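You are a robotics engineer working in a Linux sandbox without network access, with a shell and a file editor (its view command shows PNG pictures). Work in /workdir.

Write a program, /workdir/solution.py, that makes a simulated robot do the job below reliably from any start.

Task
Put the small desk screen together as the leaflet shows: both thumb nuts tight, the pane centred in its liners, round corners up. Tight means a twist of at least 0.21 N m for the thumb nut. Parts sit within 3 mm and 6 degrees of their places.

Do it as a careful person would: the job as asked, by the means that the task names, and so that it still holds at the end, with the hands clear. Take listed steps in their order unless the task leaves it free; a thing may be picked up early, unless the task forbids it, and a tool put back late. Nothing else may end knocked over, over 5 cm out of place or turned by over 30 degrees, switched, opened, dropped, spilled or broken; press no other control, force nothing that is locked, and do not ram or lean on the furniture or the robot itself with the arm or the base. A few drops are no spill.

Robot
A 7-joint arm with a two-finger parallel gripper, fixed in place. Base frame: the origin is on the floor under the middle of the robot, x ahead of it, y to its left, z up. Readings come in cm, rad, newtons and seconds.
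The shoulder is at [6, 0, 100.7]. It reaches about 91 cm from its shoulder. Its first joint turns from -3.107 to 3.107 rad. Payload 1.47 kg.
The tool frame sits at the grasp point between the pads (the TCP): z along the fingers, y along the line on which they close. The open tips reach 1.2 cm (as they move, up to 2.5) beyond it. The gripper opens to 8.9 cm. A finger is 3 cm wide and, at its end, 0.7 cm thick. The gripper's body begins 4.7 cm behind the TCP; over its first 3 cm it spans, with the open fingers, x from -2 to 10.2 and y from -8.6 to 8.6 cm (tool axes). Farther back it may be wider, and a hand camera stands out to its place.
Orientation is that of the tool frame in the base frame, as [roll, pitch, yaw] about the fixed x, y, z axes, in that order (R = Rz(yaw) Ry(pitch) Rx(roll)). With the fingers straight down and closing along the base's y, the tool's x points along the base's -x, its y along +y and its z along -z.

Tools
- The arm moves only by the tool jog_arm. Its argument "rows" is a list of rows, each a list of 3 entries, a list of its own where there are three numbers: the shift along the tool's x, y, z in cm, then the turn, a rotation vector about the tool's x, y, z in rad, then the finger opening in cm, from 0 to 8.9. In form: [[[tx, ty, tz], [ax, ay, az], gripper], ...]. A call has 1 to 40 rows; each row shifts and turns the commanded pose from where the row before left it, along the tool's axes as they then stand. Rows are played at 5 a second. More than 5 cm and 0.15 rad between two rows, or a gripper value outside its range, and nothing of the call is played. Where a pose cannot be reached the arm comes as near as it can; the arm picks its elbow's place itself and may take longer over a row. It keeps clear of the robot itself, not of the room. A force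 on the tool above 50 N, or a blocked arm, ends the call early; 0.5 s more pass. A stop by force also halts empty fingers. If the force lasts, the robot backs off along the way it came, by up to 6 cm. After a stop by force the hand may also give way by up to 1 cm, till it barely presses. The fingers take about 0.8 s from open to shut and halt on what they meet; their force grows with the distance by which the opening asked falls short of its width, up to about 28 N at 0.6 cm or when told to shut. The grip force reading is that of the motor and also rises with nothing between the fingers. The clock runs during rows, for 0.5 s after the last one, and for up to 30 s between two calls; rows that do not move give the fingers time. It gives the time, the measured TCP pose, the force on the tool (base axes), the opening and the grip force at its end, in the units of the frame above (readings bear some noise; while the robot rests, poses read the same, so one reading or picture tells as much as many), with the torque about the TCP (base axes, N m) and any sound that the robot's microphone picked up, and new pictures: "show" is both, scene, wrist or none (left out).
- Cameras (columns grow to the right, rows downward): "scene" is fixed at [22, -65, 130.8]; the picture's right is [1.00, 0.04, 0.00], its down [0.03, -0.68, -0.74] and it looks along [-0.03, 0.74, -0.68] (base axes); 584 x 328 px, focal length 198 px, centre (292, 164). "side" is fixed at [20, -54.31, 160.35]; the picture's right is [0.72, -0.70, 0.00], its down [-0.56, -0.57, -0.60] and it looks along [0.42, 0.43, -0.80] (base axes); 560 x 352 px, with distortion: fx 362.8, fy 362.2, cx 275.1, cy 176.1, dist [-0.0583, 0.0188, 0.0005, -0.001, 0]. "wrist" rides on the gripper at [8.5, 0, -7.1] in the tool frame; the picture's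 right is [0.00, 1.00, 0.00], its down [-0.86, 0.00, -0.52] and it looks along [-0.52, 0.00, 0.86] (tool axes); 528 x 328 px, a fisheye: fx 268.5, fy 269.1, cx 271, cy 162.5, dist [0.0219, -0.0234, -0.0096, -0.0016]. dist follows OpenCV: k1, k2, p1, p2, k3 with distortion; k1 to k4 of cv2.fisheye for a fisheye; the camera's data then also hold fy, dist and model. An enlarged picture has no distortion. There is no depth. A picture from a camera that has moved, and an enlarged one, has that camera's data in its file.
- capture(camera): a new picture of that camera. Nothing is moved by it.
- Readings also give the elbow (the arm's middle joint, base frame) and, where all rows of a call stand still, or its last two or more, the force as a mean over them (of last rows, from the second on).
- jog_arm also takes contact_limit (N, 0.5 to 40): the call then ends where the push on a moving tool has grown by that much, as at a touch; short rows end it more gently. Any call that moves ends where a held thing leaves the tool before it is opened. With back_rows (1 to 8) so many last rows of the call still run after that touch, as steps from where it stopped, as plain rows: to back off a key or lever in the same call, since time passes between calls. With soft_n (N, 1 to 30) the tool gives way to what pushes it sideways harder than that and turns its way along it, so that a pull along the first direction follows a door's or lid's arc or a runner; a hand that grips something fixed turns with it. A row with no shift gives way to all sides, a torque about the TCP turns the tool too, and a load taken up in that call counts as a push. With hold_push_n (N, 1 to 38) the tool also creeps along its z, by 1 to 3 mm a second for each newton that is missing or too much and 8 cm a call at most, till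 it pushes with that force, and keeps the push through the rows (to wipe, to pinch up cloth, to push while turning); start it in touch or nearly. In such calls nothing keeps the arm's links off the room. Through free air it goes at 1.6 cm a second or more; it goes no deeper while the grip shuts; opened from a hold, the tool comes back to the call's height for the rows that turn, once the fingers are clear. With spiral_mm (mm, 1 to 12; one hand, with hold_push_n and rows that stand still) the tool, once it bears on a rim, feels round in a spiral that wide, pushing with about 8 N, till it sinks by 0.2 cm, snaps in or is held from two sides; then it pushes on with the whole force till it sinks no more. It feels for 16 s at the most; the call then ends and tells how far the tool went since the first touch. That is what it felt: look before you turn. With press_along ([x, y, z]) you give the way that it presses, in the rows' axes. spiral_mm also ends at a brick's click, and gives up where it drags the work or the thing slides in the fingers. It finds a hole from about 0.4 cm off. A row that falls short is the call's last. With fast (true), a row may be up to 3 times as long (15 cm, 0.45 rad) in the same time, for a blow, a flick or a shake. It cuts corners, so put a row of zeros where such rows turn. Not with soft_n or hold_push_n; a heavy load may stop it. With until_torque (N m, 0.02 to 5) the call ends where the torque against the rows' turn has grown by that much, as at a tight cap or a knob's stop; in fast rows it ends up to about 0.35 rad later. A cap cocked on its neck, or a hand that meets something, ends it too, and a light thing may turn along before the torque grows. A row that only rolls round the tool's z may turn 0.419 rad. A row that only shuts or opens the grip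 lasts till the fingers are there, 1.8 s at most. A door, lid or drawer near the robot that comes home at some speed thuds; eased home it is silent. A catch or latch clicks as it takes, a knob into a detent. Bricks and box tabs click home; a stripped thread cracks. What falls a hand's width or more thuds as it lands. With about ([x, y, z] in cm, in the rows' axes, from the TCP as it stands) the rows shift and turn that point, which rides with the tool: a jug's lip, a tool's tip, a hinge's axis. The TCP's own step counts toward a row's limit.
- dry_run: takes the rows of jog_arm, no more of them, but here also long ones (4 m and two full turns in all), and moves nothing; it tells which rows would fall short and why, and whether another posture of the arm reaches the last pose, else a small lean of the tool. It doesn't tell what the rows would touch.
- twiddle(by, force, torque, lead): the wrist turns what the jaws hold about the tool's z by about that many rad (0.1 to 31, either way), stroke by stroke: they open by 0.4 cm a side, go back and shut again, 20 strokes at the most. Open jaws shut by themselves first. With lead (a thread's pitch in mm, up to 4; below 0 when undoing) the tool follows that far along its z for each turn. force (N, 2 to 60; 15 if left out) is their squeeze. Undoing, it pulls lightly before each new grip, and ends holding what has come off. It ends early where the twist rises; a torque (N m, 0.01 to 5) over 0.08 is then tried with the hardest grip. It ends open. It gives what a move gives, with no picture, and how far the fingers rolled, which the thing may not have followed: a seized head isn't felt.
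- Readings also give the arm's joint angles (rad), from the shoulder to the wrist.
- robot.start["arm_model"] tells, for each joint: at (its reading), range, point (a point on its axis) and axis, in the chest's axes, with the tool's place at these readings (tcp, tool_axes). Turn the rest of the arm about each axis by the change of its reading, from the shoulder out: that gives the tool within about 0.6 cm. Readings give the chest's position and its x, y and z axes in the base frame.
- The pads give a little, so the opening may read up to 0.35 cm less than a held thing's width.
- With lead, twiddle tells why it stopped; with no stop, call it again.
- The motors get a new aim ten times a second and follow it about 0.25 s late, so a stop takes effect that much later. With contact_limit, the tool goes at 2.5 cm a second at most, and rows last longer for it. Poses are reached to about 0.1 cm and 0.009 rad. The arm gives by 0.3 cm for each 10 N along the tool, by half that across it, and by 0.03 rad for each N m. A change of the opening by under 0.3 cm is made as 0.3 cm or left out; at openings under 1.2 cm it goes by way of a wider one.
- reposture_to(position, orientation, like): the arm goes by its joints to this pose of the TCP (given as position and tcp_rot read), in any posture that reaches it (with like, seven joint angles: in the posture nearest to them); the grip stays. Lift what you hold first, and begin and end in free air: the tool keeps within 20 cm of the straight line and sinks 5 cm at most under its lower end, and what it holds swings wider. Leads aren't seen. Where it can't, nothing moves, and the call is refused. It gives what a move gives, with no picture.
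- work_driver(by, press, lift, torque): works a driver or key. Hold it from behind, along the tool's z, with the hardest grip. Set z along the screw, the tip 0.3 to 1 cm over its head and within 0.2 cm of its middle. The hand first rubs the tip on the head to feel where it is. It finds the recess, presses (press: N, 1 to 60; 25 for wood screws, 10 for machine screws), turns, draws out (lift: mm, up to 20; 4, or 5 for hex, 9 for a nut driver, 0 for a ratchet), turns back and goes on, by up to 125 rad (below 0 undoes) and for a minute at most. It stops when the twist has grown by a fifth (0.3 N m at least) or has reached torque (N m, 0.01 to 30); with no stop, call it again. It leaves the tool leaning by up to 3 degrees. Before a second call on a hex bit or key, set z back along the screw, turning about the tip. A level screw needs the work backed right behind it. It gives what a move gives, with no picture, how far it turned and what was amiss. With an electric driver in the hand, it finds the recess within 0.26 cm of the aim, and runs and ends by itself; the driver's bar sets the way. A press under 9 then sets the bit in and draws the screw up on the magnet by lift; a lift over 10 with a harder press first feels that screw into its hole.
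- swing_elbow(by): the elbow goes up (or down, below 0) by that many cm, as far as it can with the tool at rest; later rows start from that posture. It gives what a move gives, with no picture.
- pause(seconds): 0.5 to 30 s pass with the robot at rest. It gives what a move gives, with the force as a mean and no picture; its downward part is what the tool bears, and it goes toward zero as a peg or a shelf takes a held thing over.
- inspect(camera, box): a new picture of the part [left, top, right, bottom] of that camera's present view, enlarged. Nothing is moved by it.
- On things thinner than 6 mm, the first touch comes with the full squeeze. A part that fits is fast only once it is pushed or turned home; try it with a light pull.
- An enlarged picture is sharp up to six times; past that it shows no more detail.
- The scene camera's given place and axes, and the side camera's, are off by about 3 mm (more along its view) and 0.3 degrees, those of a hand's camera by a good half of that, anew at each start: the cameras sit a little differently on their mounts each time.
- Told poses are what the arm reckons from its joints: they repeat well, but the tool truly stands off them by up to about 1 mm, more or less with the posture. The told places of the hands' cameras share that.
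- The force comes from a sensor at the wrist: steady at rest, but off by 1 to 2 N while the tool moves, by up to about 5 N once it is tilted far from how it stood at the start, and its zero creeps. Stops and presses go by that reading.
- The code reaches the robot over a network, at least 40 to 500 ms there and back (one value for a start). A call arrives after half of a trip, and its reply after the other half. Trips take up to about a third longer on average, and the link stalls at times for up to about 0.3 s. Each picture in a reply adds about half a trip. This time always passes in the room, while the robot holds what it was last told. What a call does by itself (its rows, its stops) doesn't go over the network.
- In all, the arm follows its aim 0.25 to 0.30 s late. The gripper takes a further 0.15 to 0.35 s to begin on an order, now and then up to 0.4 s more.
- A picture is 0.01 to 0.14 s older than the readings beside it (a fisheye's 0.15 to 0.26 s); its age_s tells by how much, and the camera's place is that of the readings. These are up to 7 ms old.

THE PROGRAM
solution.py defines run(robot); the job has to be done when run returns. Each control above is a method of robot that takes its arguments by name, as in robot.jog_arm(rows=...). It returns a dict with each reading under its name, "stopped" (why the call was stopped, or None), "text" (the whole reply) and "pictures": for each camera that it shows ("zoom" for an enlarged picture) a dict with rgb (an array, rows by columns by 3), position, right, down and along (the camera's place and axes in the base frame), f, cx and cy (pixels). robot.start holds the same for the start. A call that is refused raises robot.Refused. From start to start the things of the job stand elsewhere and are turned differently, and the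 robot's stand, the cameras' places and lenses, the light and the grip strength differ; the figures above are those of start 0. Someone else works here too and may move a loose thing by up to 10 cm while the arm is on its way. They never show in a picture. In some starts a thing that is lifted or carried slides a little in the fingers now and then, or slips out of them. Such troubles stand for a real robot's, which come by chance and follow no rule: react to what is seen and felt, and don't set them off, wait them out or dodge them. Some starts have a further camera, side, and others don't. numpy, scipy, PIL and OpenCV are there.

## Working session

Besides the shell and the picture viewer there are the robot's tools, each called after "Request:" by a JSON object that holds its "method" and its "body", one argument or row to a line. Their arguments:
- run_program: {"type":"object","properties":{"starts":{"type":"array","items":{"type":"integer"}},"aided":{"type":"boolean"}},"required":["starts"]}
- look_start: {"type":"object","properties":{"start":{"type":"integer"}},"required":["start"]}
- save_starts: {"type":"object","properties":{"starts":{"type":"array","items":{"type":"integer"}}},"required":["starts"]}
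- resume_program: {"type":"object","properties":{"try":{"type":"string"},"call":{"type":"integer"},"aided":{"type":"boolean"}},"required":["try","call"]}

Start 0 reads:
t: 0.0
position: [41.7, 20.01, 104.1]
tcp_rot: [-3.14, 0.0, 3.141]
wrist_force: [0.0, 0.0, 0.0]
wrist_torque: [0.0, 0.0, 0.0]
width: 8.89
grip_force: 0.0
joint angles: [1.134, -0.281, -0.548, 2.072, -0.15, 1.314, -2.498]
elbow: [6.9, -4.6, 130.09]
chest position: [0.02, 0.01, 100.71]
chest axes: [[1.0, -0.0002, 0.0], [0.0002, 1.0, 0.0], [0.0, 0.0, 1.0]]
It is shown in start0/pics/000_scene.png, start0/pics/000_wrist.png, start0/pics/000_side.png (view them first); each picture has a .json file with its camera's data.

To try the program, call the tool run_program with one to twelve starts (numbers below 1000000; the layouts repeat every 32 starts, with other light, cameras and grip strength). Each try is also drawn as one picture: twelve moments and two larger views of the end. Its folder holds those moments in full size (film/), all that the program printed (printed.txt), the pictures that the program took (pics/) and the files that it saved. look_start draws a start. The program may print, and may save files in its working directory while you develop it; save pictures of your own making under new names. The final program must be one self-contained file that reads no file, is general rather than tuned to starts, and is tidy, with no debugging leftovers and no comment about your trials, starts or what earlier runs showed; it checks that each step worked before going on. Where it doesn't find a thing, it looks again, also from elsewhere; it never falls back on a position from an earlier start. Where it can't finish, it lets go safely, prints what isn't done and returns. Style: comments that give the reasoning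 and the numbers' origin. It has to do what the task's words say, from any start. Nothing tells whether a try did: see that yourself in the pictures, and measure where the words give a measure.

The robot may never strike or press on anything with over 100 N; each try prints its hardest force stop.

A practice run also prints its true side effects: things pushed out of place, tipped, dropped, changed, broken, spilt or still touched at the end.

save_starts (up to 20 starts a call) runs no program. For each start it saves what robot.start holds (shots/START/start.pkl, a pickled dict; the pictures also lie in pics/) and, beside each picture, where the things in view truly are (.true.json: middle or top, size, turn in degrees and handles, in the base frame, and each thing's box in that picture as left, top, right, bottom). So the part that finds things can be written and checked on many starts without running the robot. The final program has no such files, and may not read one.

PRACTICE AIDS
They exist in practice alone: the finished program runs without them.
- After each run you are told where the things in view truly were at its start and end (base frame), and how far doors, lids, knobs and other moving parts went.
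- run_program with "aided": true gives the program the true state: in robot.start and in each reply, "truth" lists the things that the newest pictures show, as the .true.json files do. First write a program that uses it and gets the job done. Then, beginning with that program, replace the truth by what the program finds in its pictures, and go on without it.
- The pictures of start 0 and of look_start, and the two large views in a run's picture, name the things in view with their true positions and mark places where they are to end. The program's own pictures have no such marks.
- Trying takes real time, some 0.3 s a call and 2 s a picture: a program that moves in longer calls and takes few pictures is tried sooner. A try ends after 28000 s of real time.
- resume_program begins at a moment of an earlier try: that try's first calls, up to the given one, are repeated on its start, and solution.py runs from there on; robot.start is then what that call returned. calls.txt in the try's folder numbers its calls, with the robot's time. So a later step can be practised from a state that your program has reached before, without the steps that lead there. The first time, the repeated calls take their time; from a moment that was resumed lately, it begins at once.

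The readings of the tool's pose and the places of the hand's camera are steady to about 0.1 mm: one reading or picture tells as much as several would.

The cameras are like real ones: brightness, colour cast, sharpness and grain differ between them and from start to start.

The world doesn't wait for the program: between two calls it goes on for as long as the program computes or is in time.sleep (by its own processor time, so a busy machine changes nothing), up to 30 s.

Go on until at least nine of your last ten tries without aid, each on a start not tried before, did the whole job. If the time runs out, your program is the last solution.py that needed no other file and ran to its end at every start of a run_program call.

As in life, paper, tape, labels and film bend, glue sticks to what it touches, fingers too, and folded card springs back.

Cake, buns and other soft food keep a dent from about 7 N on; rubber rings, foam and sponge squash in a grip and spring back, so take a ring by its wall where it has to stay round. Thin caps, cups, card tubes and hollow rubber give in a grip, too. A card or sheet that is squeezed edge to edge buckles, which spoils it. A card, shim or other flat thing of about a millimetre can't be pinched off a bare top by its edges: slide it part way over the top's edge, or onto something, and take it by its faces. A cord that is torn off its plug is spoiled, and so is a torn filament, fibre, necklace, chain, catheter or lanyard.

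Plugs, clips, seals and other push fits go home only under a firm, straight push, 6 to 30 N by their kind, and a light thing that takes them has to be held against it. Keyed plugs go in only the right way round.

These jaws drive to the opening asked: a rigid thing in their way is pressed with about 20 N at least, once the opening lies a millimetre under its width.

```bash
cd /workdir; ls -laR . | head -50; cat start0/pics/*.json; python3 -V; nproc; free -g
```

```text
.:
total 16
drwxr-xr-x  4 agent agent 4096 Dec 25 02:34 .
drwxr-xr-x 22 root  root  4096 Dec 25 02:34 ..
drwxr-xr-x  2 agent agent 4096 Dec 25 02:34 pics
drwxr-xr-x  3 agent agent 4096 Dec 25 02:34 start0

./pics:
total 8
drwxr-xr-x 2 agent agent 4096 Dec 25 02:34 .
drwxr-xr-x 4 agent agent 4096 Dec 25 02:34 ..

./start0:
total 12
drwxr-xr-x 3 agent agent 4096 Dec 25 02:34 .
drwxr-xr-x 4 agent agent 4096 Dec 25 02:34 ..
drwxr-xr-x 2 agent agent 4096 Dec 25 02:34 pics

./start0/pics:
total 824
drwxr-xr-x 2 agent agent   4096 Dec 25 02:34 .
drwxr-xr-x 3 agent agent   4096 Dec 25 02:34 ..
-rw-r--r-- 1 agent agent    193 Jan  1  1970 000_scene.json
-rw-r--r-- 1 agent agent 319543 Jan  1  1970 000_scene.png
-rw-r--r-- 1 agent agent    272 Jan  1  1970 000_side.json
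-rw-r--r-- 1 agent agent 271808 Jan  1  1970 000_side.png
-rw-r--r-- 1 agent agent    273 Jan  1  1970 000_wrist.json
-rw-r--r-- 1 agent agent 222756 Jan  1  1970 000_wrist.png
{"position": [22.0, -65.0, 130.8], "right": [0.9992, 0.0406, 0.0], "down": [0.0275, -0.6766, -0.7358], "along": [-0.0299, 0.7352, -0.6772], "f": 198.2, "cx": 292.0, "cy": 164.0, "age_s": 0.047}{"position": [20.0, -54.31, 160.35], "right": [0.7155, -0.6986, 0.0], "down": [-0.559, -0.5725, -0.5997], "along": [0.419, 0.4291, -0.8002], "f": 362.8, "cx": 275.1, "cy": 176.1, "fy": 362.2, "dist": [-0.0583, 0.0188, 0.0005, -0.001, 0], "model": "radial", "age_s": 0.049}{"position": [33.17, 19.95, 111.16], "right": [-0.0011, 1.0, -0.0023], "down": [0.8556, 0.0021, 0.5176], "along": [0.5176, -0.0015, -0.8556], "f": 268.5, "cx": 271.0, "cy": 162.5, "fy": 269.1, "dist": [0.0219, -0.0234, -0.0096, -0.0016], "model": "fisheye", "age_s": 0.193}Python 3.13.15
2
               total        used        free      shared  buff/cache   available
Mem:               3           0           3           0           0           3
Swap:              0           0           0
```

View /workdir/start0/pics/000_scene.png

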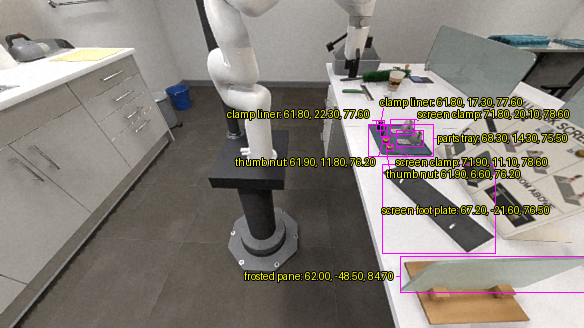

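View /workdir/start0/pics/000_wrist.png

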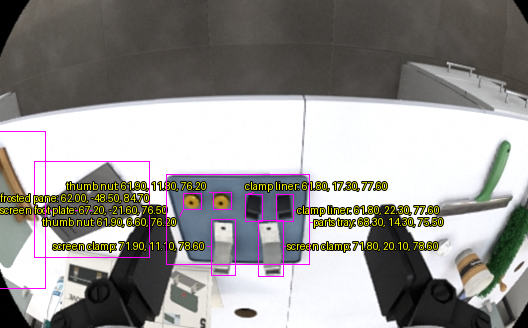

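View /workdir/start0/pics/000_side.png

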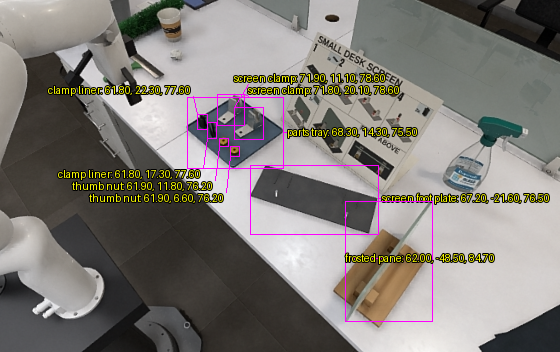

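Request:
{"method": "save_starts", "body": {
  "starts": [0,1,2,3,4,5,6,7,8,9,10,11,12,13,14,15]
}}

```text
shots/0: start.pkl, pics/000_scene.true.json, pics/000_wrist.true.json, pics/000_side.true.json
shots/1: start.pkl, pics/000_scene.true.json, pics/000_wrist.true.json, pics/000_side.true.json
shots/2: start.pkl, pics/000_scene.true.json, pics/000_wrist.true.json, pics/000_side.true.json
shots/3: start.pkl, pics/000_scene.true.json, pics/000_wrist.true.json, pics/000_side.true.json
shots/4: start.pkl, pics/000_scene.true.json, pics/000_wrist.true.json, pics/000_side.true.json
shots/5: start.pkl, pics/000_scene.true.json, pics/000_wrist.true.json, pics/000_side.true.json
shots/6: start.pkl, pics/000_scene.true.json, pics/000_wrist.true.json, pics/000_side.true.json
shots/7: start.pkl, pics/000_scene.true.json, pics/000_wrist.true.json, pics/000_side.true.json
shots/8: start.pkl, pics/000_scene.true.json, pics/000_wrist.true.json, pics/000_side.true.json
shots/9: start.pkl, pics/000_scene.true.json, pics/000_wrist.true.json, pics/000_side.true.json
shots/10: start.pkl, pics/000_scene.true.json, pics/000_wrist.true.json, pics/000_side.true.json
shots/11: start.pkl, pics/000_scene.true.json, pics/000_wrist.true.json, pics/000_side.true.json
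shots/12: start.pkl, pics/000_scene.true.json, pics/000_wrist.true.json, pics/000_side.true.json
shots/13: start.pkl, pics/000_scene.true.json, pics/000_wrist.true.json, pics/000_side.true.json
shots/14: start.pkl, pics/000_scene.true.json, pics/000_wrist.true.json, pics/000_side.true.json
shots/15: start.pkl, pics/000_scene.true.json, pics/000_wrist.true.json, pics/000_side.true.json
```

```bash
cd /workdir; ls -R shots | head -40; cat shots/0/pics/*.true.json | head -300
```

```text
shots:
0
1
10
11
12
13
14
15
2
3
4
5
6
7
8
9

shots/0:
pics
start.pkl

shots/0/pics:
000_scene.json
000_scene.png
000_scene.true.json
000_side.json
000_side.png
000_side.true.json
000_wrist.json
000_wrist.png
000_wrist.true.json

shots/1:
pics
start.pkl

shots/1/pics:
000_scene.json
000_scene.png
{"time_s": 0.0, "things": [{"name": "screen foot plate", "centre": [67.2, -21.6, 76.5], "size": [34.0, 11.8, 3.0], "yaw": -65.0, "tilt": 0, "foot_top_z": [75.0, 78.0], "box": [382, 164, 495, 253]}, {"name": "screen clamp", "centre": [71.8, 20.1, 78.6], "size": [3.4, 9.4, 6.4], "yaw": -84.0, "tilt": 0, "foot_top_z": [75.4, 81.8], "box": [390, 119, 414, 134]}, {"name": "clamp liner", "centre": [61.8, 22.3, 77.6], "size": [2.2, 1.9, 4.5], "yaw": -78.0, "tilt": 0, "foot_top_z": [75.4, 79.9], "box": [376, 120, 384, 130]}, {"name": "screen clamp", "centre": [71.9, 11.1, 78.6], "size": [3.4, 9.4, 6.4], "yaw": -95.0, "tilt": 0, "foot_top_z": [75.4, 81.8], "box": [396, 130, 423, 146]}, {"name": "clamp liner", "centre": [61.8, 17.3, 77.6], "size": [2.2, 1.9, 4.5], "yaw": -110.0, "tilt": 0, "foot_top_z": [75.4, 79.9], "box": [380, 125, 387, 136]}, {"name": "frosted pane", "centre": [62.0, -48.5, 84.7], "size": [30.0, 0.6, 17.0], "yaw": 4.0, "tilt": 0, "foot_top_z": [76.2, 93.2], "box": [400, 256, 584, 292]},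 {"name": "thumb nut", "centre": [61.9, 11.8, 76.2], "size": [2.8, 2.8, 1.6], "yaw": -90.0, "tilt": 0, "foot_top_z": [75.4, 77.0], "box": [382, 137, 389, 143]}, {"name": "thumb nut", "centre": [61.9, 6.6, 76.2], "size": [2.8, 2.8, 1.6], "yaw": -90.0, "tilt": 0, "foot_top_z": [75.4, 77.0], "box": [386, 144, 393, 150]}, {"name": "parts tray", "centre": [68.3, 14.3, 75.5], "size": [24.0, 22.0, 1.1], "yaw": -90.0, "tilt": 0, "foot_top_z": [75.0, 76.1], "box": [368, 124, 433, 156]}]}{"time_s": 0.0, "things": [{"name": "screen foot plate", "centre": [67.2, -21.6, 76.5], "size": [34.0, 11.8, 3.0], "yaw": -65.0, "tilt": 0, "foot_top_z": [75.0, 78.0], "box": [250, 165, 378, 234]}, {"name": "screen clamp", "centre": [71.8, 20.1, 78.6], "size": [3.4, 9.4, 6.4], "yaw": -84.0, "tilt": 0, "foot_top_z": [75.4, 81.8], "box": [217, 94, 244, 125]}, {"name": "clamp liner", "centre": [61.8, 22.3, 77.6], "size": [2.2, 1.9, 4.5], "yaw": -78.0, "tilt": 0, "foot_top_z": [75.4, 79.9], "box": [197, 114, 207, 129]}, {"name": "screen clamp", "centre": [71.9, 11.1, 78.6], "size": [3.4, 9.4, 6.4], "yaw": -95.0, "tilt": 0, "foot_top_z": [75.4, 81.8], "box": [234, 107, 263, 139]}, {"name": "clamp liner", "centre": [61.8, 17.3, 77.6], "size": [2.2, 1.9, 4.5], "yaw": -110.0, "tilt": 0, "foot_top_z": [75.4, 79.9], "box": [207, 122, 216, 138]}, {"name": "frosted pane", "centre": [62.0, -48.5, 84.7], "size": [30.0, 0.6, 17.0], "yaw": 4.0, "tilt": 0, "foot_top_z": [76.2, 93.2], "box": [345, 201, 432, 321]}, {"name": "thumb nut", "centre": [61.9, 11.8, 76.2], "size": [2.8, 2.8, 1.6], "yaw": -90.0, "tilt": 0, "foot_top_z": [75.4, 77.0], "box": [219, 138, 228, 146]}, {"name": "thumb nut", "centre": [61.9, 6.6, 76.2], "size": [2.8, 2.8, 1.6], "yaw": -90.0, "tilt": 0, "foot_top_z": [75.4, 77.0], "box": [230, 146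, 239, 156]}, {"name": "parts tray", "centre": [68.3, 14.3, 75.5], "size": [24.0, 22.0, 1.1], "yaw": -90.0, "tilt": 0, "foot_top_z": [75.0, 76.1], "box": [187, 97, 283, 168]}]}{"time_s": 0.0, "things": [{"name": "screen foot plate", "centre": [67.2, -21.6, 76.5], "size": [34.0, 11.8, 3.0], "yaw": -65.0, "tilt": 0, "foot_top_z": [75.0, 78.0], "box": [34, 161, 149, 257]}, {"name": "screen clamp", "centre": [71.8, 20.1, 78.6], "size": [3.4, 9.4, 6.4], "yaw": -84.0, "tilt": 0, "foot_top_z": [75.4, 81.8], "box": [258, 220, 283, 276]}, {"name": "clamp liner", "centre": [61.8, 22.3, 77.6], "size": [2.2, 1.9, 4.5], "yaw": -78.0, "tilt": 0, "foot_top_z": [75.4, 79.9], "box": [276, 194, 293, 221]}, {"name": "screen clamp", "centre": [71.9, 11.1, 78.6], "size": [3.4, 9.4, 6.4], "yaw": -95.0, "tilt": 0, "foot_top_z": [75.4, 81.8], "box": [211, 219, 235, 275]}, {"name": "clamp liner", "centre": [61.8, 17.3, 77.6], "size": [2.2, 1.9, 4.5], "yaw": -110.0, "tilt": 0, "foot_top_z": [75.4, 79.9], "box": [245, 194, 262, 221]}, {"name": "frosted pane", "centre": [62.0, -48.5, 84.7], "size": [30.0, 0.6, 17.0], "yaw": 4.0, "tilt": 0, "foot_top_z": [76.2, 93.2], "box": [-22, 131, 45, 288]}, {"name": "thumb nut", "centre": [61.9, 11.8, 76.2], "size": [2.8, 2.8, 1.6], "yaw": -90.0, "tilt": 0, "foot_top_z": [75.4, 77.0], "box": [213, 192, 231, 209]}, {"name": "thumb nut", "centre": [61.9, 6.6, 76.2], "size": [2.8, 2.8, 1.6], "yaw": -90.0, "tilt": 0, "foot_top_z": [75.4, 77.0], "box": [183, 193, 201, 209]}, {"name": "parts tray", "centre": [68.3, 14.3, 75.5], "size": [24.0, 22.0, 1.1], "yaw": -90.0, "tilt": 0, "foot_top_z": [75.0, 76.1], "box": [166, 174, 309, 264]}]}
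```

Request:
{"method": "save_starts", "body": {
  "starts": [16,17,18,19,20,21,22,23,24,25,26,27,28,29,30,31]
}}

```text
shots/16: start.pkl, pics/000_scene.true.json, pics/000_wrist.true.json, pics/000_side.true.json
shots/17: start.pkl, pics/000_scene.true.json, pics/000_wrist.true.json, pics/000_side.true.json
shots/18: start.pkl, pics/000_scene.true.json, pics/000_wrist.true.json, pics/000_side.true.json
shots/19: start.pkl, pics/000_scene.true.json, pics/000_wrist.true.json, pics/000_side.true.json
shots/20: start.pkl, pics/000_scene.true.json, pics/000_wrist.true.json, pics/000_side.true.json
shots/21: start.pkl, pics/000_scene.true.json, pics/000_wrist.true.json, pics/000_side.true.json
shots/22: start.pkl, pics/000_scene.true.json, pics/000_wrist.true.json, pics/000_side.true.json
shots/23: start.pkl, pics/000_scene.true.json, pics/000_wrist.true.json, pics/000_side.true.json
shots/24: start.pkl, pics/000_scene.true.json, pics/000_wrist.true.json, pics/000_side.true.json
shots/25: start.pkl, pics/000_scene.true.json, pics/000_wrist.true.json, pics/000_side.true.json
shots/26: start.pkl, pics/000_scene.true.json, pics/000_wrist.true.json, pics/000_side.true.json
shots/27: start.pkl, pics/000_scene.true.json, pics/000_wrist.true.json, pics/000_side.true.json
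shots/28: start.pkl, pics/000_scene.true.json, pics/000_wrist.true.json, pics/000_side.true.json
shots/29: start.pkl, pics/000_scene.true.json, pics/000_wrist.true.json, pics/000_side.true.json
shots/30: start.pkl, pics/000_scene.true.json, pics/000_wrist.true.json, pics/000_side.true.json
shots/31: start.pkl, pics/000_scene.true.json, pics/000_wrist.true.json, pics/000_side.true.json
```

```bash
cd /workdir; cat > lsstart.py <<'E'
import pickle,json,glob,numpy as np
s=pickle.load(open('shots/0/start.pkl','rb'))
for k,v in s.items():
    if k=='pictures':
        for c,p in v.items(): print(c,{a:(b if a!='rgb' else b.shape) for a,b in p.items()})
    else: print(k,':',v)
for i in range(32):
    s=pickle.load(open(f'shots/{i}/start.pkl','rb'))
    T={}
    for f in glob.glob(f'shots/{i}/pics/*.true.json'):
        for t in json.load(open(f))['things']:
            T[(t['name'],tuple(t['centre']))]=t
    print('==',i,s['position'],s['tcp_rot'],list(s['pictures']),s.get('chest_position'))
    for k in sorted(T): 
        t=T[k];print('   ',t['name'],t['centre'],t['size'],t['yaw'],t['tilt'])
E
python3 lsstart.py > ls.txt; head -c 9000 ls.txt
```

```text
stopped : None
text : t: 0.0
position: [41.7, 20.01, 104.1]
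tcp_rot: [-3.14, 0.0, 3.141]
wrist_force: [0.0, 0.0, 0.0]
wrist_torque: [0.0, 0.0, 0.0]
width: 8.89
grip_force: 0.0
joint angles: [1.134, -0.281, -0.548, 2.072, -0.15, 1.314, -2.498]
elbow: [6.9, -4.6, 130.09]
chest position: [0.02, 0.01, 100.71]
chest axes: [[1.0, -0.0002, 0.0], [0.0002, 1.0, 0.0], [0.0, 0.0, 1.0]]
t : 0.0
position : [41.7, 20.01, 104.1]
tcp_rot : [-3.14, 0.0, 3.141]
wrist_force : [0.0, 0.0, 0.0]
wrist_torque : [0.0, 0.0, 0.0]
width : 8.89
grip_force : 0.0
joint angles : [1.134, -0.281, -0.548, 2.072, -0.15, 1.314, -2.498]
elbow : [6.9, -4.6, 130.09]
chest position : [0.02, 0.01, 100.71]
chest axes : [[1.0, -0.0002, 0.0], [0.0002, 1.0, 0.0], [0.0, 0.0, 1.0]]
scene {'position': array([ 22. , -65. , 130.8]), 'right': array([0.9992, 0.0406, 0.    ]), 'down': array([ 0.0275, -0.6766, -0.7358]), 'along': array([-0.0299,  0.7352, -0.6772]), 'f': 198.2, 'cx': 292.0, 'cy': 164.0, 'age_s': 0.047, 'rgb': (328, 584, 3)}
wrist {'position': array([ 33.17,  19.95, 111.16]), 'right': array([-0.0011,  1.    , -0.0023]), 'down': array([0.8556, 0.0021, 0.5176]), 'along': array([ 0.5176, -0.0015, -0.8556]), 'f': 268.5, 'cx': 271.0, 'cy': 162.5, 'fy': 269.1, 'dist': array([ 0.0219, -0.0234, -0.0096, -0.0016]), 'model': 'fisheye', 'age_s': 0.193, 'rgb': (328, 528, 3)}
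side {'position': array([ 20.  , -54.31, 160.35]), 'right': array([ 0.7155, -0.6986,  0.    ]), 'down': array([-0.559 , -0.5725, -0.5997]), 'along': array([ 0.419 ,  0.4291, -0.8002]), 'f': 362.8, 'cx': 275.1, 'cy': 176.1, 'fy': 362.2, 'dist': array([-0.0583,  0.0188,  0.0005, -0.001 ,  0.    ]), 'model': 'radial', 'age_s': 0.049, 'rgb': (352, 560, 3)}
arm_model : {'at': [1.13481, -0.281, -0.54751, 2.07258, -0.15062, 1.31476, -2.49826], 'range': [[-3.05433, 3.05433], [-2.02458, 2.05949], [-3.05433, 3.05433], [-0.05236, 3.15905], [-3.05433, 3.05433], [-1.65806, 3.10669], [-3.05433, 3.05433]], 'point': [[6.0, 0.0, 0.0], [6.0, 0.0, 0.0], [2.57, -7.37, 28.15], [6.87, -4.62, 29.39], [35.62, 15.5, 28.09], [35.62, 15.5, 28.09], [41.69, 20.04, 18.38]], 'axis': [[0.0, 0.0, 1.0], [-0.9065, 0.4223, 0.0], [-0.1171, -0.2514, 0.9608], [-0.5627, 0.8139, 0.1444], [0.7738, 0.5801, -0.2545], [-0.6, 0.8, -0.0008], [-0.0006, -0.0014, -1.0]], 'slides': [False, False, False, False, False, False, False], 'tcp': [41.69, 20.02, 3.4], 'tool_axes': [[-1.0, -0.0003, 0.0006], [-0.0003, 1.0, -0.0014], [-0.0006, -0.0014, -1.0]]}
== 0 [41.7, 20.01, 104.1] [-3.14, 0.0, 3.141] ['scene', 'wrist', 'side'] None
    clamp liner [61.8, 17.3, 77.6] [2.2, 1.9, 4.5] -110.0 0
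    clamp liner [61.8, 22.3, 77.6] [2.2, 1.9, 4.5] -78.0 0
    frosted pane [62.0, -48.5, 84.7] [30.0, 0.6, 17.0] 4.0 0
    parts tray [68.3, 14.3, 75.5] [24.0, 22.0, 1.1] -90.0 0
    screen clamp [71.8, 20.1, 78.6] [3.4, 9.4, 6.4] -84.0 0
    screen clamp [71.9, 11.1, 78.6] [3.4, 9.4, 6.4] -95.0 0
    screen foot plate [67.2, -21.6, 76.5] [34.0, 11.8, 3.0] -65.0 0
    thumb nut [61.9, 6.6, 76.2] [2.8, 2.8, 1.6] -90.0 0
    thumb nut [61.9, 11.8, 76.2] [2.8, 2.8, 1.6] -90.0 0
== 1 [40.42, -30.3, 99.13] [-3.141, 0.0, -3.141] ['scene', 'wrist', 'side'] None
    clamp liner [57.8, 23.1, 77.6] [2.2, 1.9, 4.5] -109.0 0
    clamp liner [57.8, 28.1, 77.6] [2.2, 1.9, 4.5] -77.0 0
    frosted pane [62.5, -47.2, 84.7] [30.0, 0.6, 17.0] 0.0 0
    pane stand [62.5, -47.2, 77.2] [13.0, 22.0, 4.5] -90.0 0
    screen clamp [67.8, 26.0, 78.6] [3.4, 9.4, 6.4] -83.0 0
    screen clamp [67.9, 17.0, 78.6] [3.4, 9.4, 6.4] -94.0 0
    screen foot plate [69.5, -16.5, 76.5] [34.0, 11.8, 3.0] 77.0 0
    thumb nut [57.9, 17.6, 76.2] [2.8, 2.8, 1.6] -89.0 0
    thumb nut [58.0, 12.4, 76.2] [2.8, 2.8, 1.6] -89.0 0
== 2 [43.82, 1.03, 107.4] [-3.141, 0.0, -3.142] ['scene', 'wrist', 'side'] None
    clamp liner [56.0, 33.6, 77.6] [2.2, 1.9, 4.5] -77.0 0
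    clamp liner [56.1, 28.6, 77.6] [2.2, 1.9, 4.5] -109.0 0
    frosted pane [61.2, -40.3, 84.7] [30.0, 0.6, 17.0] -1.0 0
    parts tray [62.7, 25.7, 75.5] [24.0, 22.0, 1.1] -89.0 0
    screen clamp [66.1, 31.5, 78.6] [3.4, 9.4, 6.4] -83.0 0
    screen clamp [66.2, 22.5, 78.6] [3.4, 9.4, 6.4] -94.0 0
    screen foot plate [58.7, -11.1, 76.5] [34.0, 11.8, 3.0] -81.0 0
    thumb nut [56.2, 23.1, 76.2] [2.8, 2.8, 1.6] -89.0 0
    thumb nut [56.3, 17.9, 76.2] [2.8, 2.8, 1.6] -89.0 0
== 3 [42.39, -18.64, 105.49] [3.141, 0.0, -3.141] ['scene', 'wrist', 'side'] None
    clamp liner [58.1, 27.4, 77.6] [2.2, 1.9, 4.5] -75.0 0
    clamp liner [58.4, 22.4, 77.6] [2.2, 1.9, 4.5] -107.0 0
    frosted pane [68.7, -48.4, 84.7] [30.0, 0.6, 17.0] -22.0 0
    screen clamp [68.2, 25.7, 78.6] [3.4, 9.4, 6.4] -81.0 0
    screen clamp [68.7, 16.7, 78.6] [3.4, 9.4, 6.4] -92.0 0
    screen foot plate [66.2, -14.0, 76.5] [34.0, 11.8, 3.0] 115.0 0
    thumb nut [58.7, 16.9, 76.2] [2.8, 2.8, 1.6] -87.0 0
    thumb nut [59.0, 11.7, 76.2] [2.8, 2.8, 1.6] -87.0 0
== 4 [43.43, -15.95, 104.73] [3.142, 0.0, 3.14] ['scene', 'wrist', 'side'] None
    clamp liner [60.0, 33.4, 77.6] [2.2, 1.9, 4.5] -75.0 0
    clamp liner [60.3, 28.4, 77.6] [2.2, 1.9, 4.5] -107.0 0
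    frosted pane [69.1, -43.9, 84.7] [30.0, 0.6, 17.0] 8.0 0
    screen clamp [70.1, 31.7, 78.6] [3.4, 9.4, 6.4] -81.0 0
    screen clamp [70.6, 22.7, 78.6] [3.4, 9.4, 6.4] -92.0 0
    screen foot plate [63.1, -9.7, 76.5] [34.0, 11.8, 3.0] -117.0 0
    thumb nut [60.5, 22.9, 76.2] [2.8, 2.8, 1.6] -87.0 0
    thumb nut [60.8, 17.7, 76.2] [2.8, 2.8, 1.6] -87.0 0
== 5 [45.98, 27.22, 102.02] [-3.142, 0.0, 3.14] ['scene', 'wrist', 'side'] None
    clamp liner [50.9, 31.8, 77.6] [2.2, 1.9, 4.5] -66.0 0
    clamp liner [52.0, 26.9, 77.6] [2.2, 1.9, 4.5] -98.0 0
    frosted pane [60.5, -39.7, 84.7] [30.0, 0.6, 17.0] 16.0 0
    parts tray [59.0, 25.4, 75.5] [24.0, 22.0, 1.1] -78.0 0
    screen clamp [61.2, 31.8, 78.6] [3.4, 9.4, 6.4] -72.0 0
    screen clamp [63.1, 23.0, 78.6] [3.4, 9.4, 6.4] -83.0 0
    screen foot plate [64.7, -10.4, 76.5] [34.0, 11.8, 3.0] -89.0 0
    thumb nut [53.2, 21.6, 76.2] [2.8, 2.8, 1.6] -78.0 0
    thumb nut [54.3, 16.5, 76.2] [2.8, 2.8, 1.6] -78.0 0
== 6 [48.45, -22.39, 100.07] [-3.142, -0.002, -3.14] ['scene', 'wrist', 'side'] None
    clamp liner [48.8, 22.2, 77.6] [2.2, 1.9, 4.5] -76.0 0
    clamp liner [49.0, 17.2, 77.6] [2.2, 1.9, 4.5] -108.0 0
    frosted pane [49.9, -45.9, 84.7] [30.0, 0.6, 17.0] -1.0 0
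    leaflet [81.5, -17.5, 88.3] [42.0, 19.3, 26.5] -85.0 0
    pane stand [49.9, -45.9, 77.2] [13.0, 22.0, 4.5] -91.0 0
    screen clamp [58.9, 20.4, 78.6] [3.4, 9.4, 6.4] -82.0 0
    screen clamp [59.2, 11.4, 78.6] [3.4, 9.4, 6.4] -93.0 0
    screen foot plate [58.5, -17.7, 76.5] [34.0, 11.8, 3.0] -86.0 0
    thumb nut [49.2, 11.7, 76.2] [2.8, 2.8, 1.6] -88.0 0
    thumb nut [49.4, 6.5, 76.2] [2.8, 2.8, 1.6] -88.0 0
== 7 [38.93, 18.86, 108.69] [-3.141, 0.0, 3.142] ['scene', 'wrist', 'side'] None
    clamp liner [53.6, 29.1, 77.6] [2.2, 1.9, 4.5] -111.0 0
    clamp liner [53.7, 34.0, 77.6] [2.2, 1.9, 4.5] -79.0 0
    frosted pane [57.6, -36.6, 84.7] [30.0, 0.6, 17.0] 5.0 0
    parts tray [60.0, 25.9, 75.5] [24.0, 22.0, 1.1] -91.0 0
    screen clamp [63.5, 22.6, 78.6] [3.4, 9.4, 6.4] -96.0 0
    screen clamp [63.7, 31.6, 78.6] [3.4, 9.4, 6.4] -85.0 0
    screen foot plate [59.2, -8.9, 76.5] [34.0, 11.8, 3.0] 90.0 0
    thumb nut [53.4, 18.4, 76.2] [2.8, 2.8, 1.6] -91.0 0
    thumb nut [53.5, 23.6, 76.2] [2.8, 2.8, 1.6] -91.0 0
== 8 [40.29, -22.82, 103.55] [3.141, 0.0, 3.141] ['scene', 'wrist', 'side'] None
    clamp liner [49.8, 17.3, 77.6] [2.2, 1.9, 4.5] -56.0 0
    clamp liner [51.6, 12.7, 77.6] [2.2, 1.9, 4.5] -88.0 0
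    frosted pane [61.2, -50.4, 84.7] [30.0, 0.6, 17.0] -6.0 0
    pane stand [61.2, -50.4, 77.2] [13.0, 22.0, 4.5] -96.0 0
    screen clamp [59.9, 19.0, 78.6] [3.4, 9.4, 6.4] -62.0 0
    screen clamp [63.3, 10.6, 78.6] [3.4, 9.4, 6.4] -73.0 0
    screen foot plate [58.2, -23.0, 76.5] [34.0, 11.8, 3.0] -135.0 0
    thumb nut [53.7, 7.6, 76.2] [2.8, 2.8, 1.6] -68.0 0
    thumb nut [55.7, 2.8, 76.2] [2.8, 2.8, 1.6] -68.0 0
== 9 [41.46, 16.58, 101.24] [3.142, 0.0, 3.142] ['scene', 'wrist', 'side'] None
    clamp liner [59.0, 27.5, 77.6] [2.2, 1.9, 4.5] -78.0 0
    clamp liner [59.1, 22.5, 77.6] [2.2, 1.9, 4.5] -110.0 0
    frosted pane [61.6, -47.1, 84.7] [30.0, 0.6, 17.0] -16.0 0
    parts tray [65.6, 19.5, 75.5] [24.0, 22.0, 1.1] -90.0 0
    screen clamp [69.1, 16.2, 78.6] [3.4, 9.4, 6.4] -95.0 0
    screen clamp [69.1, 25.2, 78.6] [3.4, 9.4, 6.4] -84.0 0
    screen foot plate [69.4, -16.2, 76.5] [34.0, 11.8, 3.0] -105.0 0
    thumb nut [59.1, 11.8, 76.2] [2.8, 2.8, 1.6] -90.0 0
    thumb nut [59.1, 17.0, 76.2] [2.8, 2.8, 1.6] -90.0 0
== 10 [38.91, 4.1, 108.85] [-3.142, 0.0, 3.142] ['scene', 'wrist', 'side'] None
    clamp liner [54.5, 33.0, 77.6] [2.2, 1.9, 4.5] -76.0 0
    clamp liner [54.7, 28.0, 77.6] [2.2, 1.9, 4.5] -108.0 0
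    frosted pane [58.7, -42.1, 84.7] [30.0, 0.6, 17.0] -8.0 0
    screen clamp [64.6, 31.1, 78.6] [3.4, 9.4, 6.4] -82.0 0
    screen clamp [64.9, 22.1, 78.6] [3.4, 9.4,
```

```bash
cd /workdir; grep -E "==|plate|pane |leaflet|tray" ls.txt | awk '/==/{printf "\n"} {printf "%s |", $0}' | sed 's/  */ /g; s/\[34.0, 11.8, 3.0\]//; s/\[30.0, 0.6, 17.0\]//;s/\[24.0, 22.0, 1.1\]//;s/\[13.0, 22.0, 4.5\]//' | cut -c1-330
python3 - <<'E'
from PIL import Image
import os
for k in range(2):
    W=Image.new('RGB',(560*4,352*4))
    for j in range(16):
        i=k*16+j
        f=f'shots/{i}/pics/000_side.png'
        W.paste(Image.open(f),((j%4)*560,(j//4)*352))
    W.save(f'side{k}.png')
E
```

```text
== 0 [41.7, 20.01, 104.1] [-3.14, 0.0, 3.141] ['scene', 'wrist', 'side'] None | frosted pane [62.0, -48.5, 84.7]  4.0 0 | parts tray [68.3, 14.3, 75.5]  -90.0 0 | screen foot plate [67.2, -21.6, 76.5]  -65.0 0 |
== 1 [40.42, -30.3, 99.13] [-3.141, 0.0, -3.141] ['scene', 'wrist', 'side'] None | frosted pane [62.5, -47.2, 84.7]  0.0 0 | pane stand [62.5, -47.2, 77.2]  -90.0 0 | screen foot plate [69.5, -16.5, 76.5]  77.0 0 |
== 2 [43.82, 1.03, 107.4] [-3.141, 0.0, -3.142] ['scene', 'wrist', 'side'] None | frosted pane [61.2, -40.3, 84.7]  -1.0 0 | parts tray [62.7, 25.7, 75.5]  -89.0 0 | screen foot plate [58.7, -11.1, 76.5]  -81.0 0 |
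== 3 [42.39, -18.64, 105.49] [3.141, 0.0, -3.141] ['scene', 'wrist', 'side'] None | frosted pane [68.7, -48.4, 84.7]  -22.0 0 | screen foot plate [66.2, -14.0, 76.5]  115.0 0 |
== 4 [43.43, -15.95, 104.73] [3.142, 0.0, 3.14] ['scene', 'wrist', 'side'] None | frosted pane [69.1, -43.9, 84.7]  8.0 0 | screen foot plate [63.1, -9.7, 76.5]  -117.0 0 |
== 5 [45.98, 27.22, 102.02] [-3.142, 0.0, 3.14] ['scene', 'wrist', 'side'] None | frosted pane [60.5, -39.7, 84.7]  16.0 0 | parts tray [59.0, 25.4, 75.5]  -78.0 0 | screen foot plate [64.7, -10.4, 76.5]  -89.0 0 |
== 6 [48.45, -22.39, 100.07] [-3.142, -0.002, -3.14] ['scene', 'wrist', 'side'] None | frosted pane [49.9, -45.9, 84.7]  -1.0 0 | leaflet [81.5, -17.5, 88.3] [42.0, 19.3, 26.5] -85.0 0 | pane stand [49.9, -45.9, 77.2]  -91.0 0 | screen foot plate [58.5, -17.7, 76.5]  -86.0 0 |
== 7 [38.93, 18.86, 108.69] [-3.141, 0.0, 3.142] ['scene', 'wrist', 'side'] None | frosted pane [57.6, -36.6, 84.7]  5.0 0 | parts tray [60.0, 25.9, 75.5]  -91.0 0 | screen foot plate [59.2, -8.9, 76.5]  90.0 0 |
== 8 [40.29, -22.82, 103.55] [3.141, 0.0, 3.141] ['scene', 'wrist', 'side'] None | frosted pane [61.2, -50.4, 84.7]  -6.0 0 | pane stand [61.2, -50.4, 77.2]  -96.0 0 | screen foot plate [58.2, -23.0, 76.5]  -135.0 0 |
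== 9 [41.46, 16.58, 101.24] [3.142, 0.0, 3.142] ['scene', 'wrist', 'side'] None | frosted pane [61.6, -47.1, 84.7]  -16.0 0 | parts tray [65.6, 19.5, 75.5]  -90.0 0 | screen foot plate [69.4, -16.2, 76.5]  -105.0 0 |
== 10 [38.91, 4.1, 108.85] [-3.142, 0.0, 3.142] ['scene', 'wrist', 'side'] None | frosted pane [58.7, -42.1, 84.7]  -8.0 0 | screen foot plate [59.7, -8.6, 76.5]  -128.0 0 |
== 11 [44.4, -13.09, 105.49] [3.142, 0.0, 3.14] ['scene', 'wrist', 'side'] None | frosted pane [56.4, -41.9, 84.7]  17.0 0 | pane stand [56.4, -41.9, 77.2]  -73.0 0 | screen foot plate [62.2, -12.5, 76.5]  -74.0 0 |
== 12 [44.18, 13.79, 99.14] [3.14, 0.0, 3.138] ['scene', 'wrist', 'side'] None | frosted pane [58.6, -45.8, 84.7]  -2.0 0 | parts tray [68.1, 20.5, 75.5]  -89.0 0 | screen foot plate [69.4, -14.9, 76.5]  -98.0 0 |
== 13 [45.68, 9.55, 103.38] [3.141, 0.0, 3.141] ['scene', 'wrist', 'side'] None | frosted pane [59.2, -38.8, 84.7]  13.0 0 | parts tray [59.7, 25.9, 75.5]  -92.0 0 | screen foot plate [59.5, -7.1, 76.5]  123.0 0 |
== 14 [32.42, 41.77, 101.46] [3.141, 0.0, 3.141] ['scene', 'wrist', 'side'] None | frosted pane [56.1, -36.9, 84.7]  -6.0 0 | parts tray [62.8, 30.3, 75.5]  -89.0 0 | screen foot plate [61.2, -3.0, 76.5]  -70.0 0 |
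== 15 [31.06, 42.59, 102.49] [3.141, 0.0, -3.141] ['scene', 'wrist', 'side'] None | frosted pane [58.4, -33.9, 84.7]  -2.0 0 | screen foot plate [65.4, -6.5, 76.5]  69.0 0 |
== 16 [45.47, -8.68, 101.02] [-3.142, 0.0, -3.141] ['scene', 'wrist', 'side'] None | frosted pane [67.7, -40.7, 84.7]  28.0 0 | screen foot plate [71.4, -10.7, 76.5]  82.0 0 |
== 17 [27.73, 39.93, 99.92] [3.142, 0.0, -3.141] ['scene', 'wrist', 'side'] None | frosted pane [64.4, -33.3, 84.7]  16.0 0 | screen foot plate [66.2, -2.8, 76.5]  -88.0 0 |
== 18 [37.69, 10.68, 107.46] [-3.141, -0.002, -3.141] ['scene', 'wrist', 'side'] None | frosted pane [61.0, -30.8, 84.7]  19.0 0 | screen foot plate [61.6, 1.3, 76.5]  -92.0 0 |
== 19 [38.21, 17.44, 102.29] [3.142, 0.0, -3.14] ['scene', 'wrist', 'side'] None | frosted pane [65.6, -43.0, 84.7]  16.0 0 | parts tray [65.1, 25.3, 75.5]  -77.0 0 | screen foot plate [63.9, -12.2, 76.5]  -129.0 0 |
== 20 [43.19, -1.49, 105.92] [-3.136, 0.0, -3.14] ['scene', 'wrist', 'side'] None | frosted pane [72.0, -50.5, 84.7]  -19.0 0 | parts tray [69.9, 17.0, 75.5]  -89.0 0 | screen foot plate [70.4, -20.0, 76.5]  79.0 0 |
== 21 [19.51, 34.8, 101.69] [3.141, 0.0, 3.142] ['scene', 'wrist', 'side'] None | frosted pane [67.2, -33.8, 84.7]  11.0 0 | screen foot plate [65.5, -4.1, 76.5]  -86.0 0 |
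== 22 [43.65, 8.53, 104.5] [3.141, 0.0, -3.141] ['scene', 'wrist', 'side'] None | frosted pane [63.2, -38.8, 84.7]  18.0 0 | parts tray [67.4, 24.6, 75.5]  -89.0 0 | screen foot plate [63.7, -9.7, 76.5]  125.0 0 |
== 23 [44.89, -11.31, 101.27] [-3.142, 0.0, -3.142] ['scene', 'wrist', 'side'] None | frosted pane [65.9, -37.9, 84.7]  19.0 0 | pane stand [65.9, -37.9, 77.2]  -71.0 0 | screen foot plate [69.8, -4.8, 76.5]  -101.0 0 |
== 24 [21.74, 31.37, 109.5] [3.141, 0.0, 3.141] ['scene', 'wrist', 'side'] None | frosted pane [55.8, -35.9, 84.7]  9.0 0 | screen foot plate [53.6, -3.8, 76.5]  -96.0 0 |
== 25 [38.31, 13.75, 98.8] [3.14, 0.0, -3.141] ['scene', 'wrist', 'side'] None | frosted pane [63.9, -29.0, 84.7]  0.0 0 | parts tray [65.7, 31.4, 75.5]  -83.0 0 | screen foot plate [63.9, -2.9, 76.5]  115.0 0 |
== 26 [43.27, -31.27, 105.8] [-3.141, 0.0, 3.141] ['scene', 'wrist', 'side'] None | frosted pane [51.8, -53.3, 84.7]  10.0 0 | pane stand [51.8, -53.3, 77.2]  -80.0 0 | screen foot plate [54.7, -21.2, 76.5]  78.0 0 |
== 27 [44.7, -14.71, 99.72] [-3.141, 0.0, 3.141] ['scene', 'wrist', 'side'] None | frosted pane [60.2, -39.4, 84.7]  -18.0 0 | pane stand [60.2, -39.4, 77.2]  -108.0 0 | screen foot plate [65.0, -6.0, 76.5]  -89.0 0 |
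== 28 [45.7, -7.49, 108.89] [-3.141, 0.0, 3.141] ['scene', 'wrist', 'side'] None | frosted pane [59.5, -39.1, 84.7]  3.0 0 | screen foot plate [71.3, -11.8, 76.5]  92.0 0 |
== 29 [45.88, 5.88, 98.77] [3.142, 0.0, 3.14] ['scene', 'wrist', 'side'] None | frosted pane [60.2, -33.4, 84.7]  -14.0 0 | leaflet [86.9, 7.5, 88.3] [42.0, 19.3, 26.5] -89.0 0 | parts tray [60.7, 32.2, 75.5]  -76.0 0 | screen foot plate [58.6, -1.4, 76.5]  -119.0 0 |
== 30 [33.47, 13.35, 104.43] [-3.14, 0.0, -3.142] ['scene', 'wrist', 'side'] None | frosted pane [58.1, -37.2, 84.7]  -19.0 0 | parts tray [60.6, 29.9, 75.5]  -89.0 0 | screen foot plate [58.7, -4.1, 76.5]  -52.0 0 |
== 31 [45.32, 9.57, 106.91] [-3.141, 0.0, 3.14] ['scene', 'wrist', 'side'] None | frosted pane [57.4, -41.3, 84.7]  -4.0 0 | parts tray [61.1, 24.9, 75.5]  -91.0 0 | screen foot plate [62.2, -8.2, 76.5]  -76.0 0 |
```

View /workdir/side0.png

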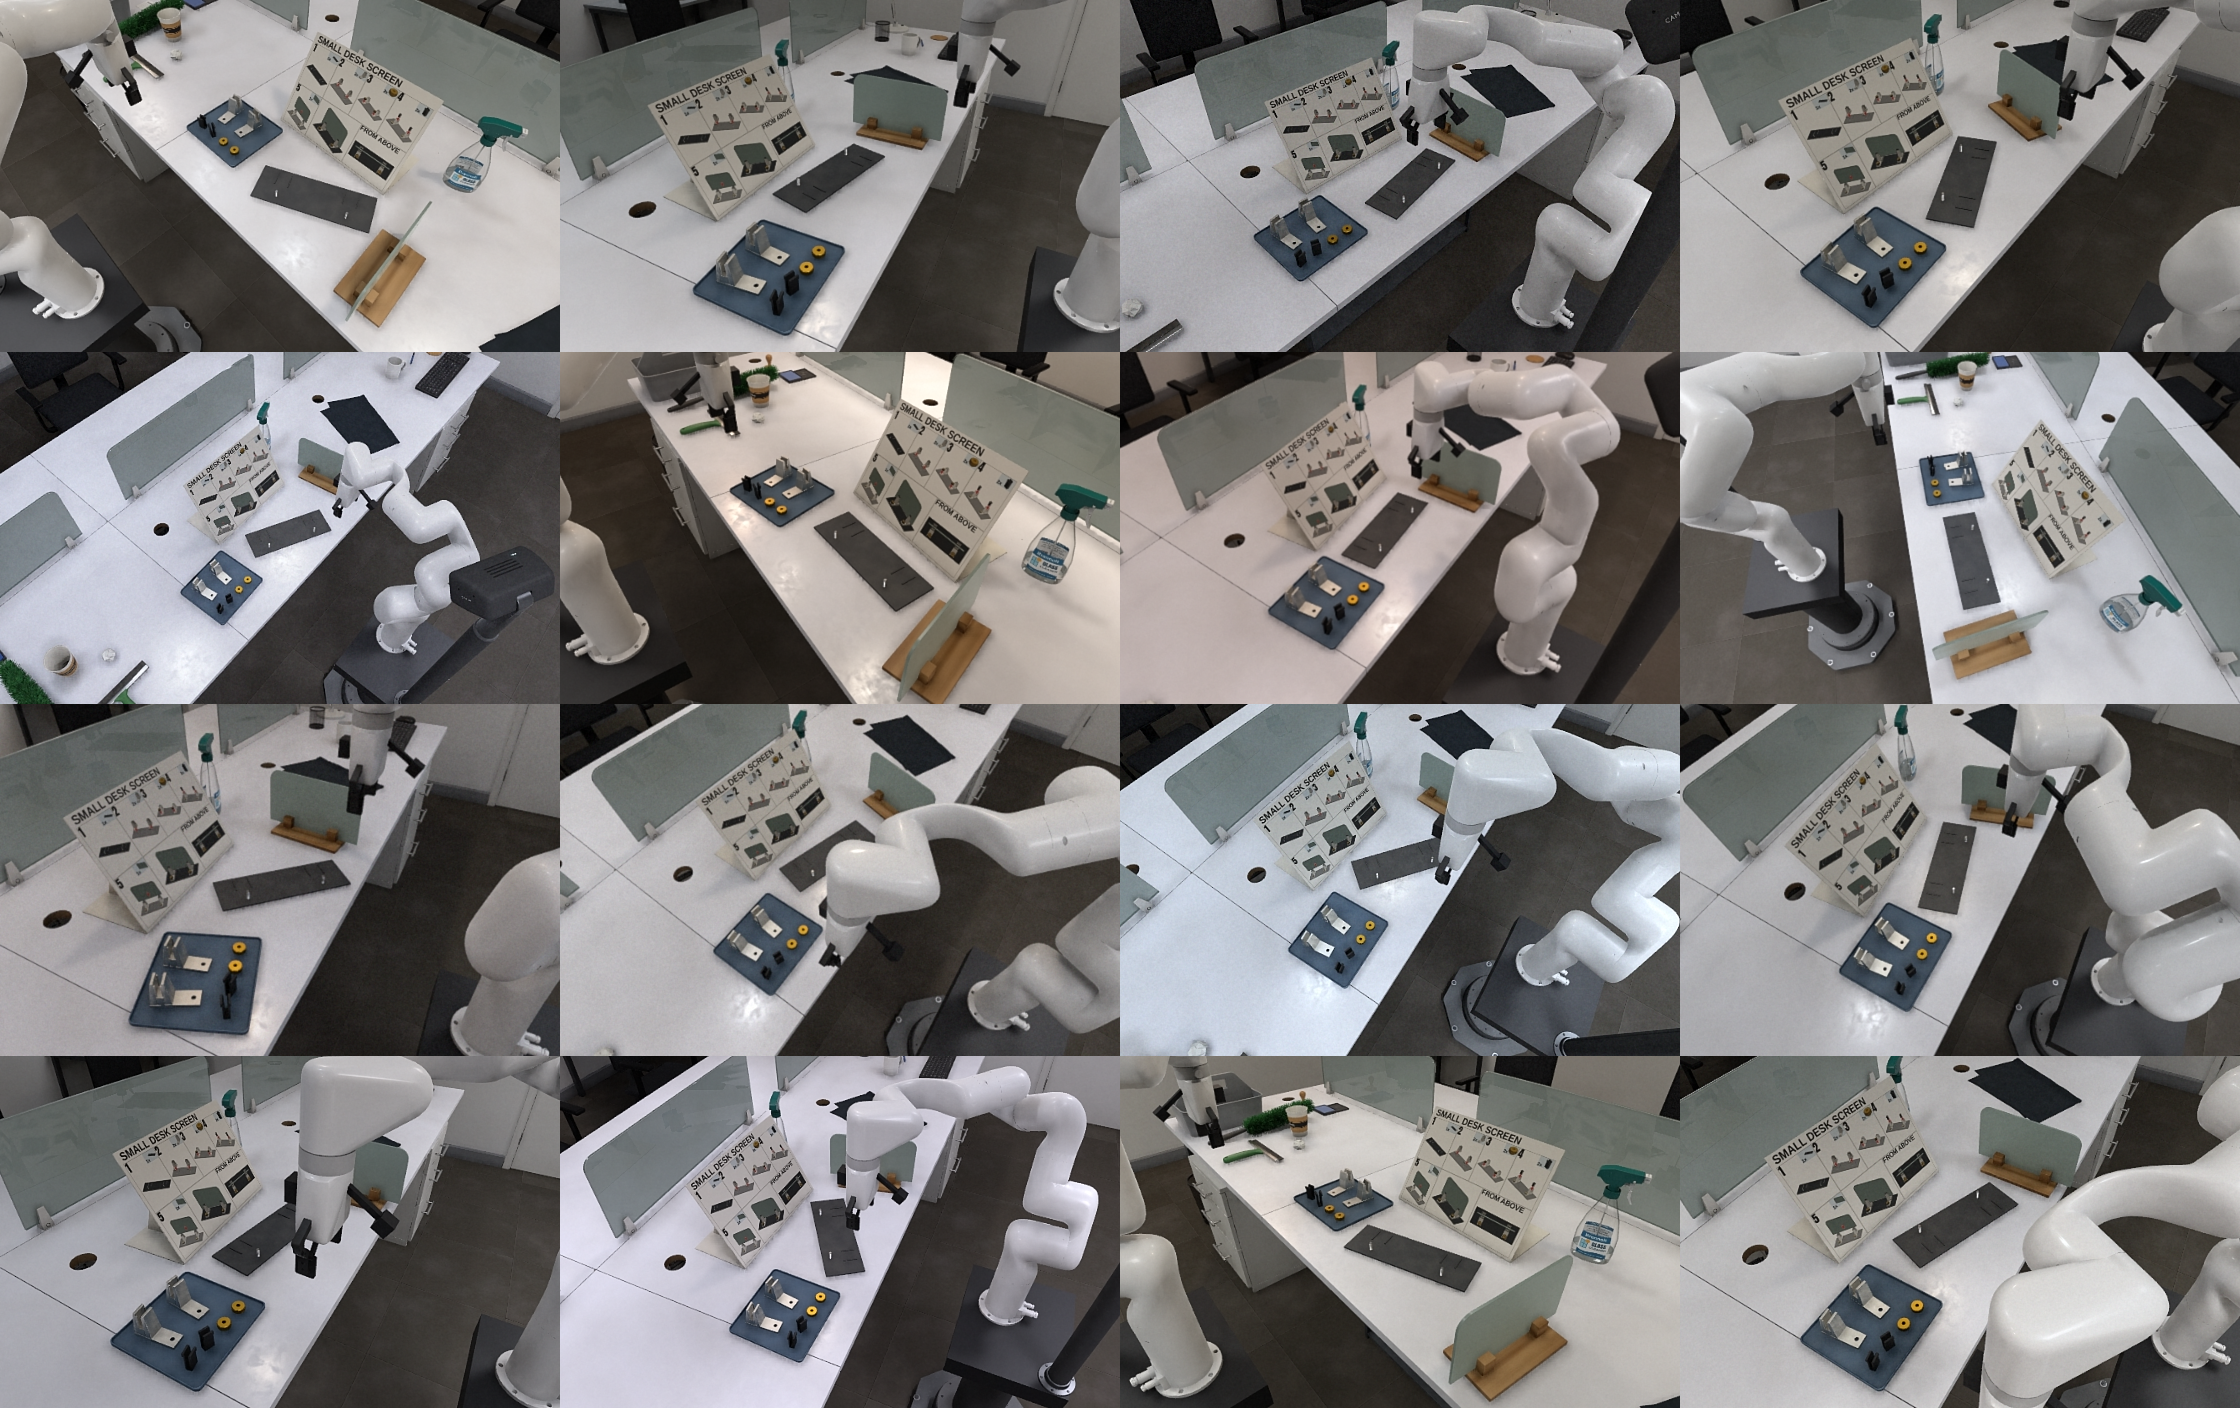

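```bash
cd /workdir; mkdir -p dev; cat > dev/base.py <<'E'
import numpy as np, cv2, pickle
from scipy.spatial.transform import Rotation as Rot

def rpy(r): return Rot.from_euler('xyz', r).as_matrix()
def Rz(a): return Rot.from_rotvec([0,0,a]).as_matrix()
DOWN = np.diag([-1.,1.,-1.])
def down(yaw=0., pitch=0.):
    return Rz(yaw) @ Rot.from_rotvec([0,-pitch,0]).as_matrix() @ DOWN

class Arm:
    def __init__(s, robot):
        s.r=robot; s.last=robot.start
        s.p=np.array(s.last['position'],float); s.R=rpy(s.last['tcp_rot']); s.g=8.9
    def rows(s,p,R,g,step=4.,turn=.14):
        d=np.array(p,float)-s.p; rv=Rot.from_matrix(s.R.T@R).as_rotvec()
        n=max(1,int(np.ceil(max(np.linalg.norm(d)/step,np.linalg.norm(rv)/turn))))
        out=[];Rc=s.R
        for i in range(n):
            out.append([(Rc.T@d/n).tolist(),(rv/n).tolist(),g]); Rc=Rc@Rot.from_rotvec(rv/n).as_matrix()
        return out
    def go(s,p,R=None,g=None,step=4.,**k):
        R=s.R if R is None else R; g=s.g if g is None else g
        rows=s.rows(p,R,g,step)
        for i in range(0,len(rows),40):
            o=s.r.jog_arm(rows=rows[i:i+40],**k)
        s.last=o; s.p=np.array(p,float); s.R=R; s.g=g
        print('go',np.round(p,2),'|',o['text'].replace('\n','; '))
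        return o
E
cat dev/base.py > solution.py; cat >> solution.py <<'E'
def run(robot):
    a=Arm(robot); P=[]
    def shot(z=None):
        o=robot.capture(camera='wrist'); P.append(o['pictures']['wrist']); print(o['text'])
        if z:
            for b in z:
                o=robot.inspect(camera='wrist',box=b); P.append(o['pictures']['zoom']); print({k:v for k,v in P[-1].items() if k!='rgb'})
    a.go([45,0,110])
    a.go([66,-15,100],down(0,0.45))
    shot([[130,40,400,240]])
    a.go([72,-15,103],down(0,0.3))
    shot([[130,40,400,240],[130,40,270,140],[260,40,400,140],[130,130,270,240],[260,130,400,240]])
    a.go([64,-21,95],down(0,0))
    shot([[150,60,390,240]])
    a.go([64,14,95],down(0,0))
    shot([[150,60,390,240]])
    a.go([66,14,88],down(0,0))
    shot([[150,60,390,240]])
    pickle.dump(P,open('P.pkl','wb'))
E
```

```text
(no output)
```

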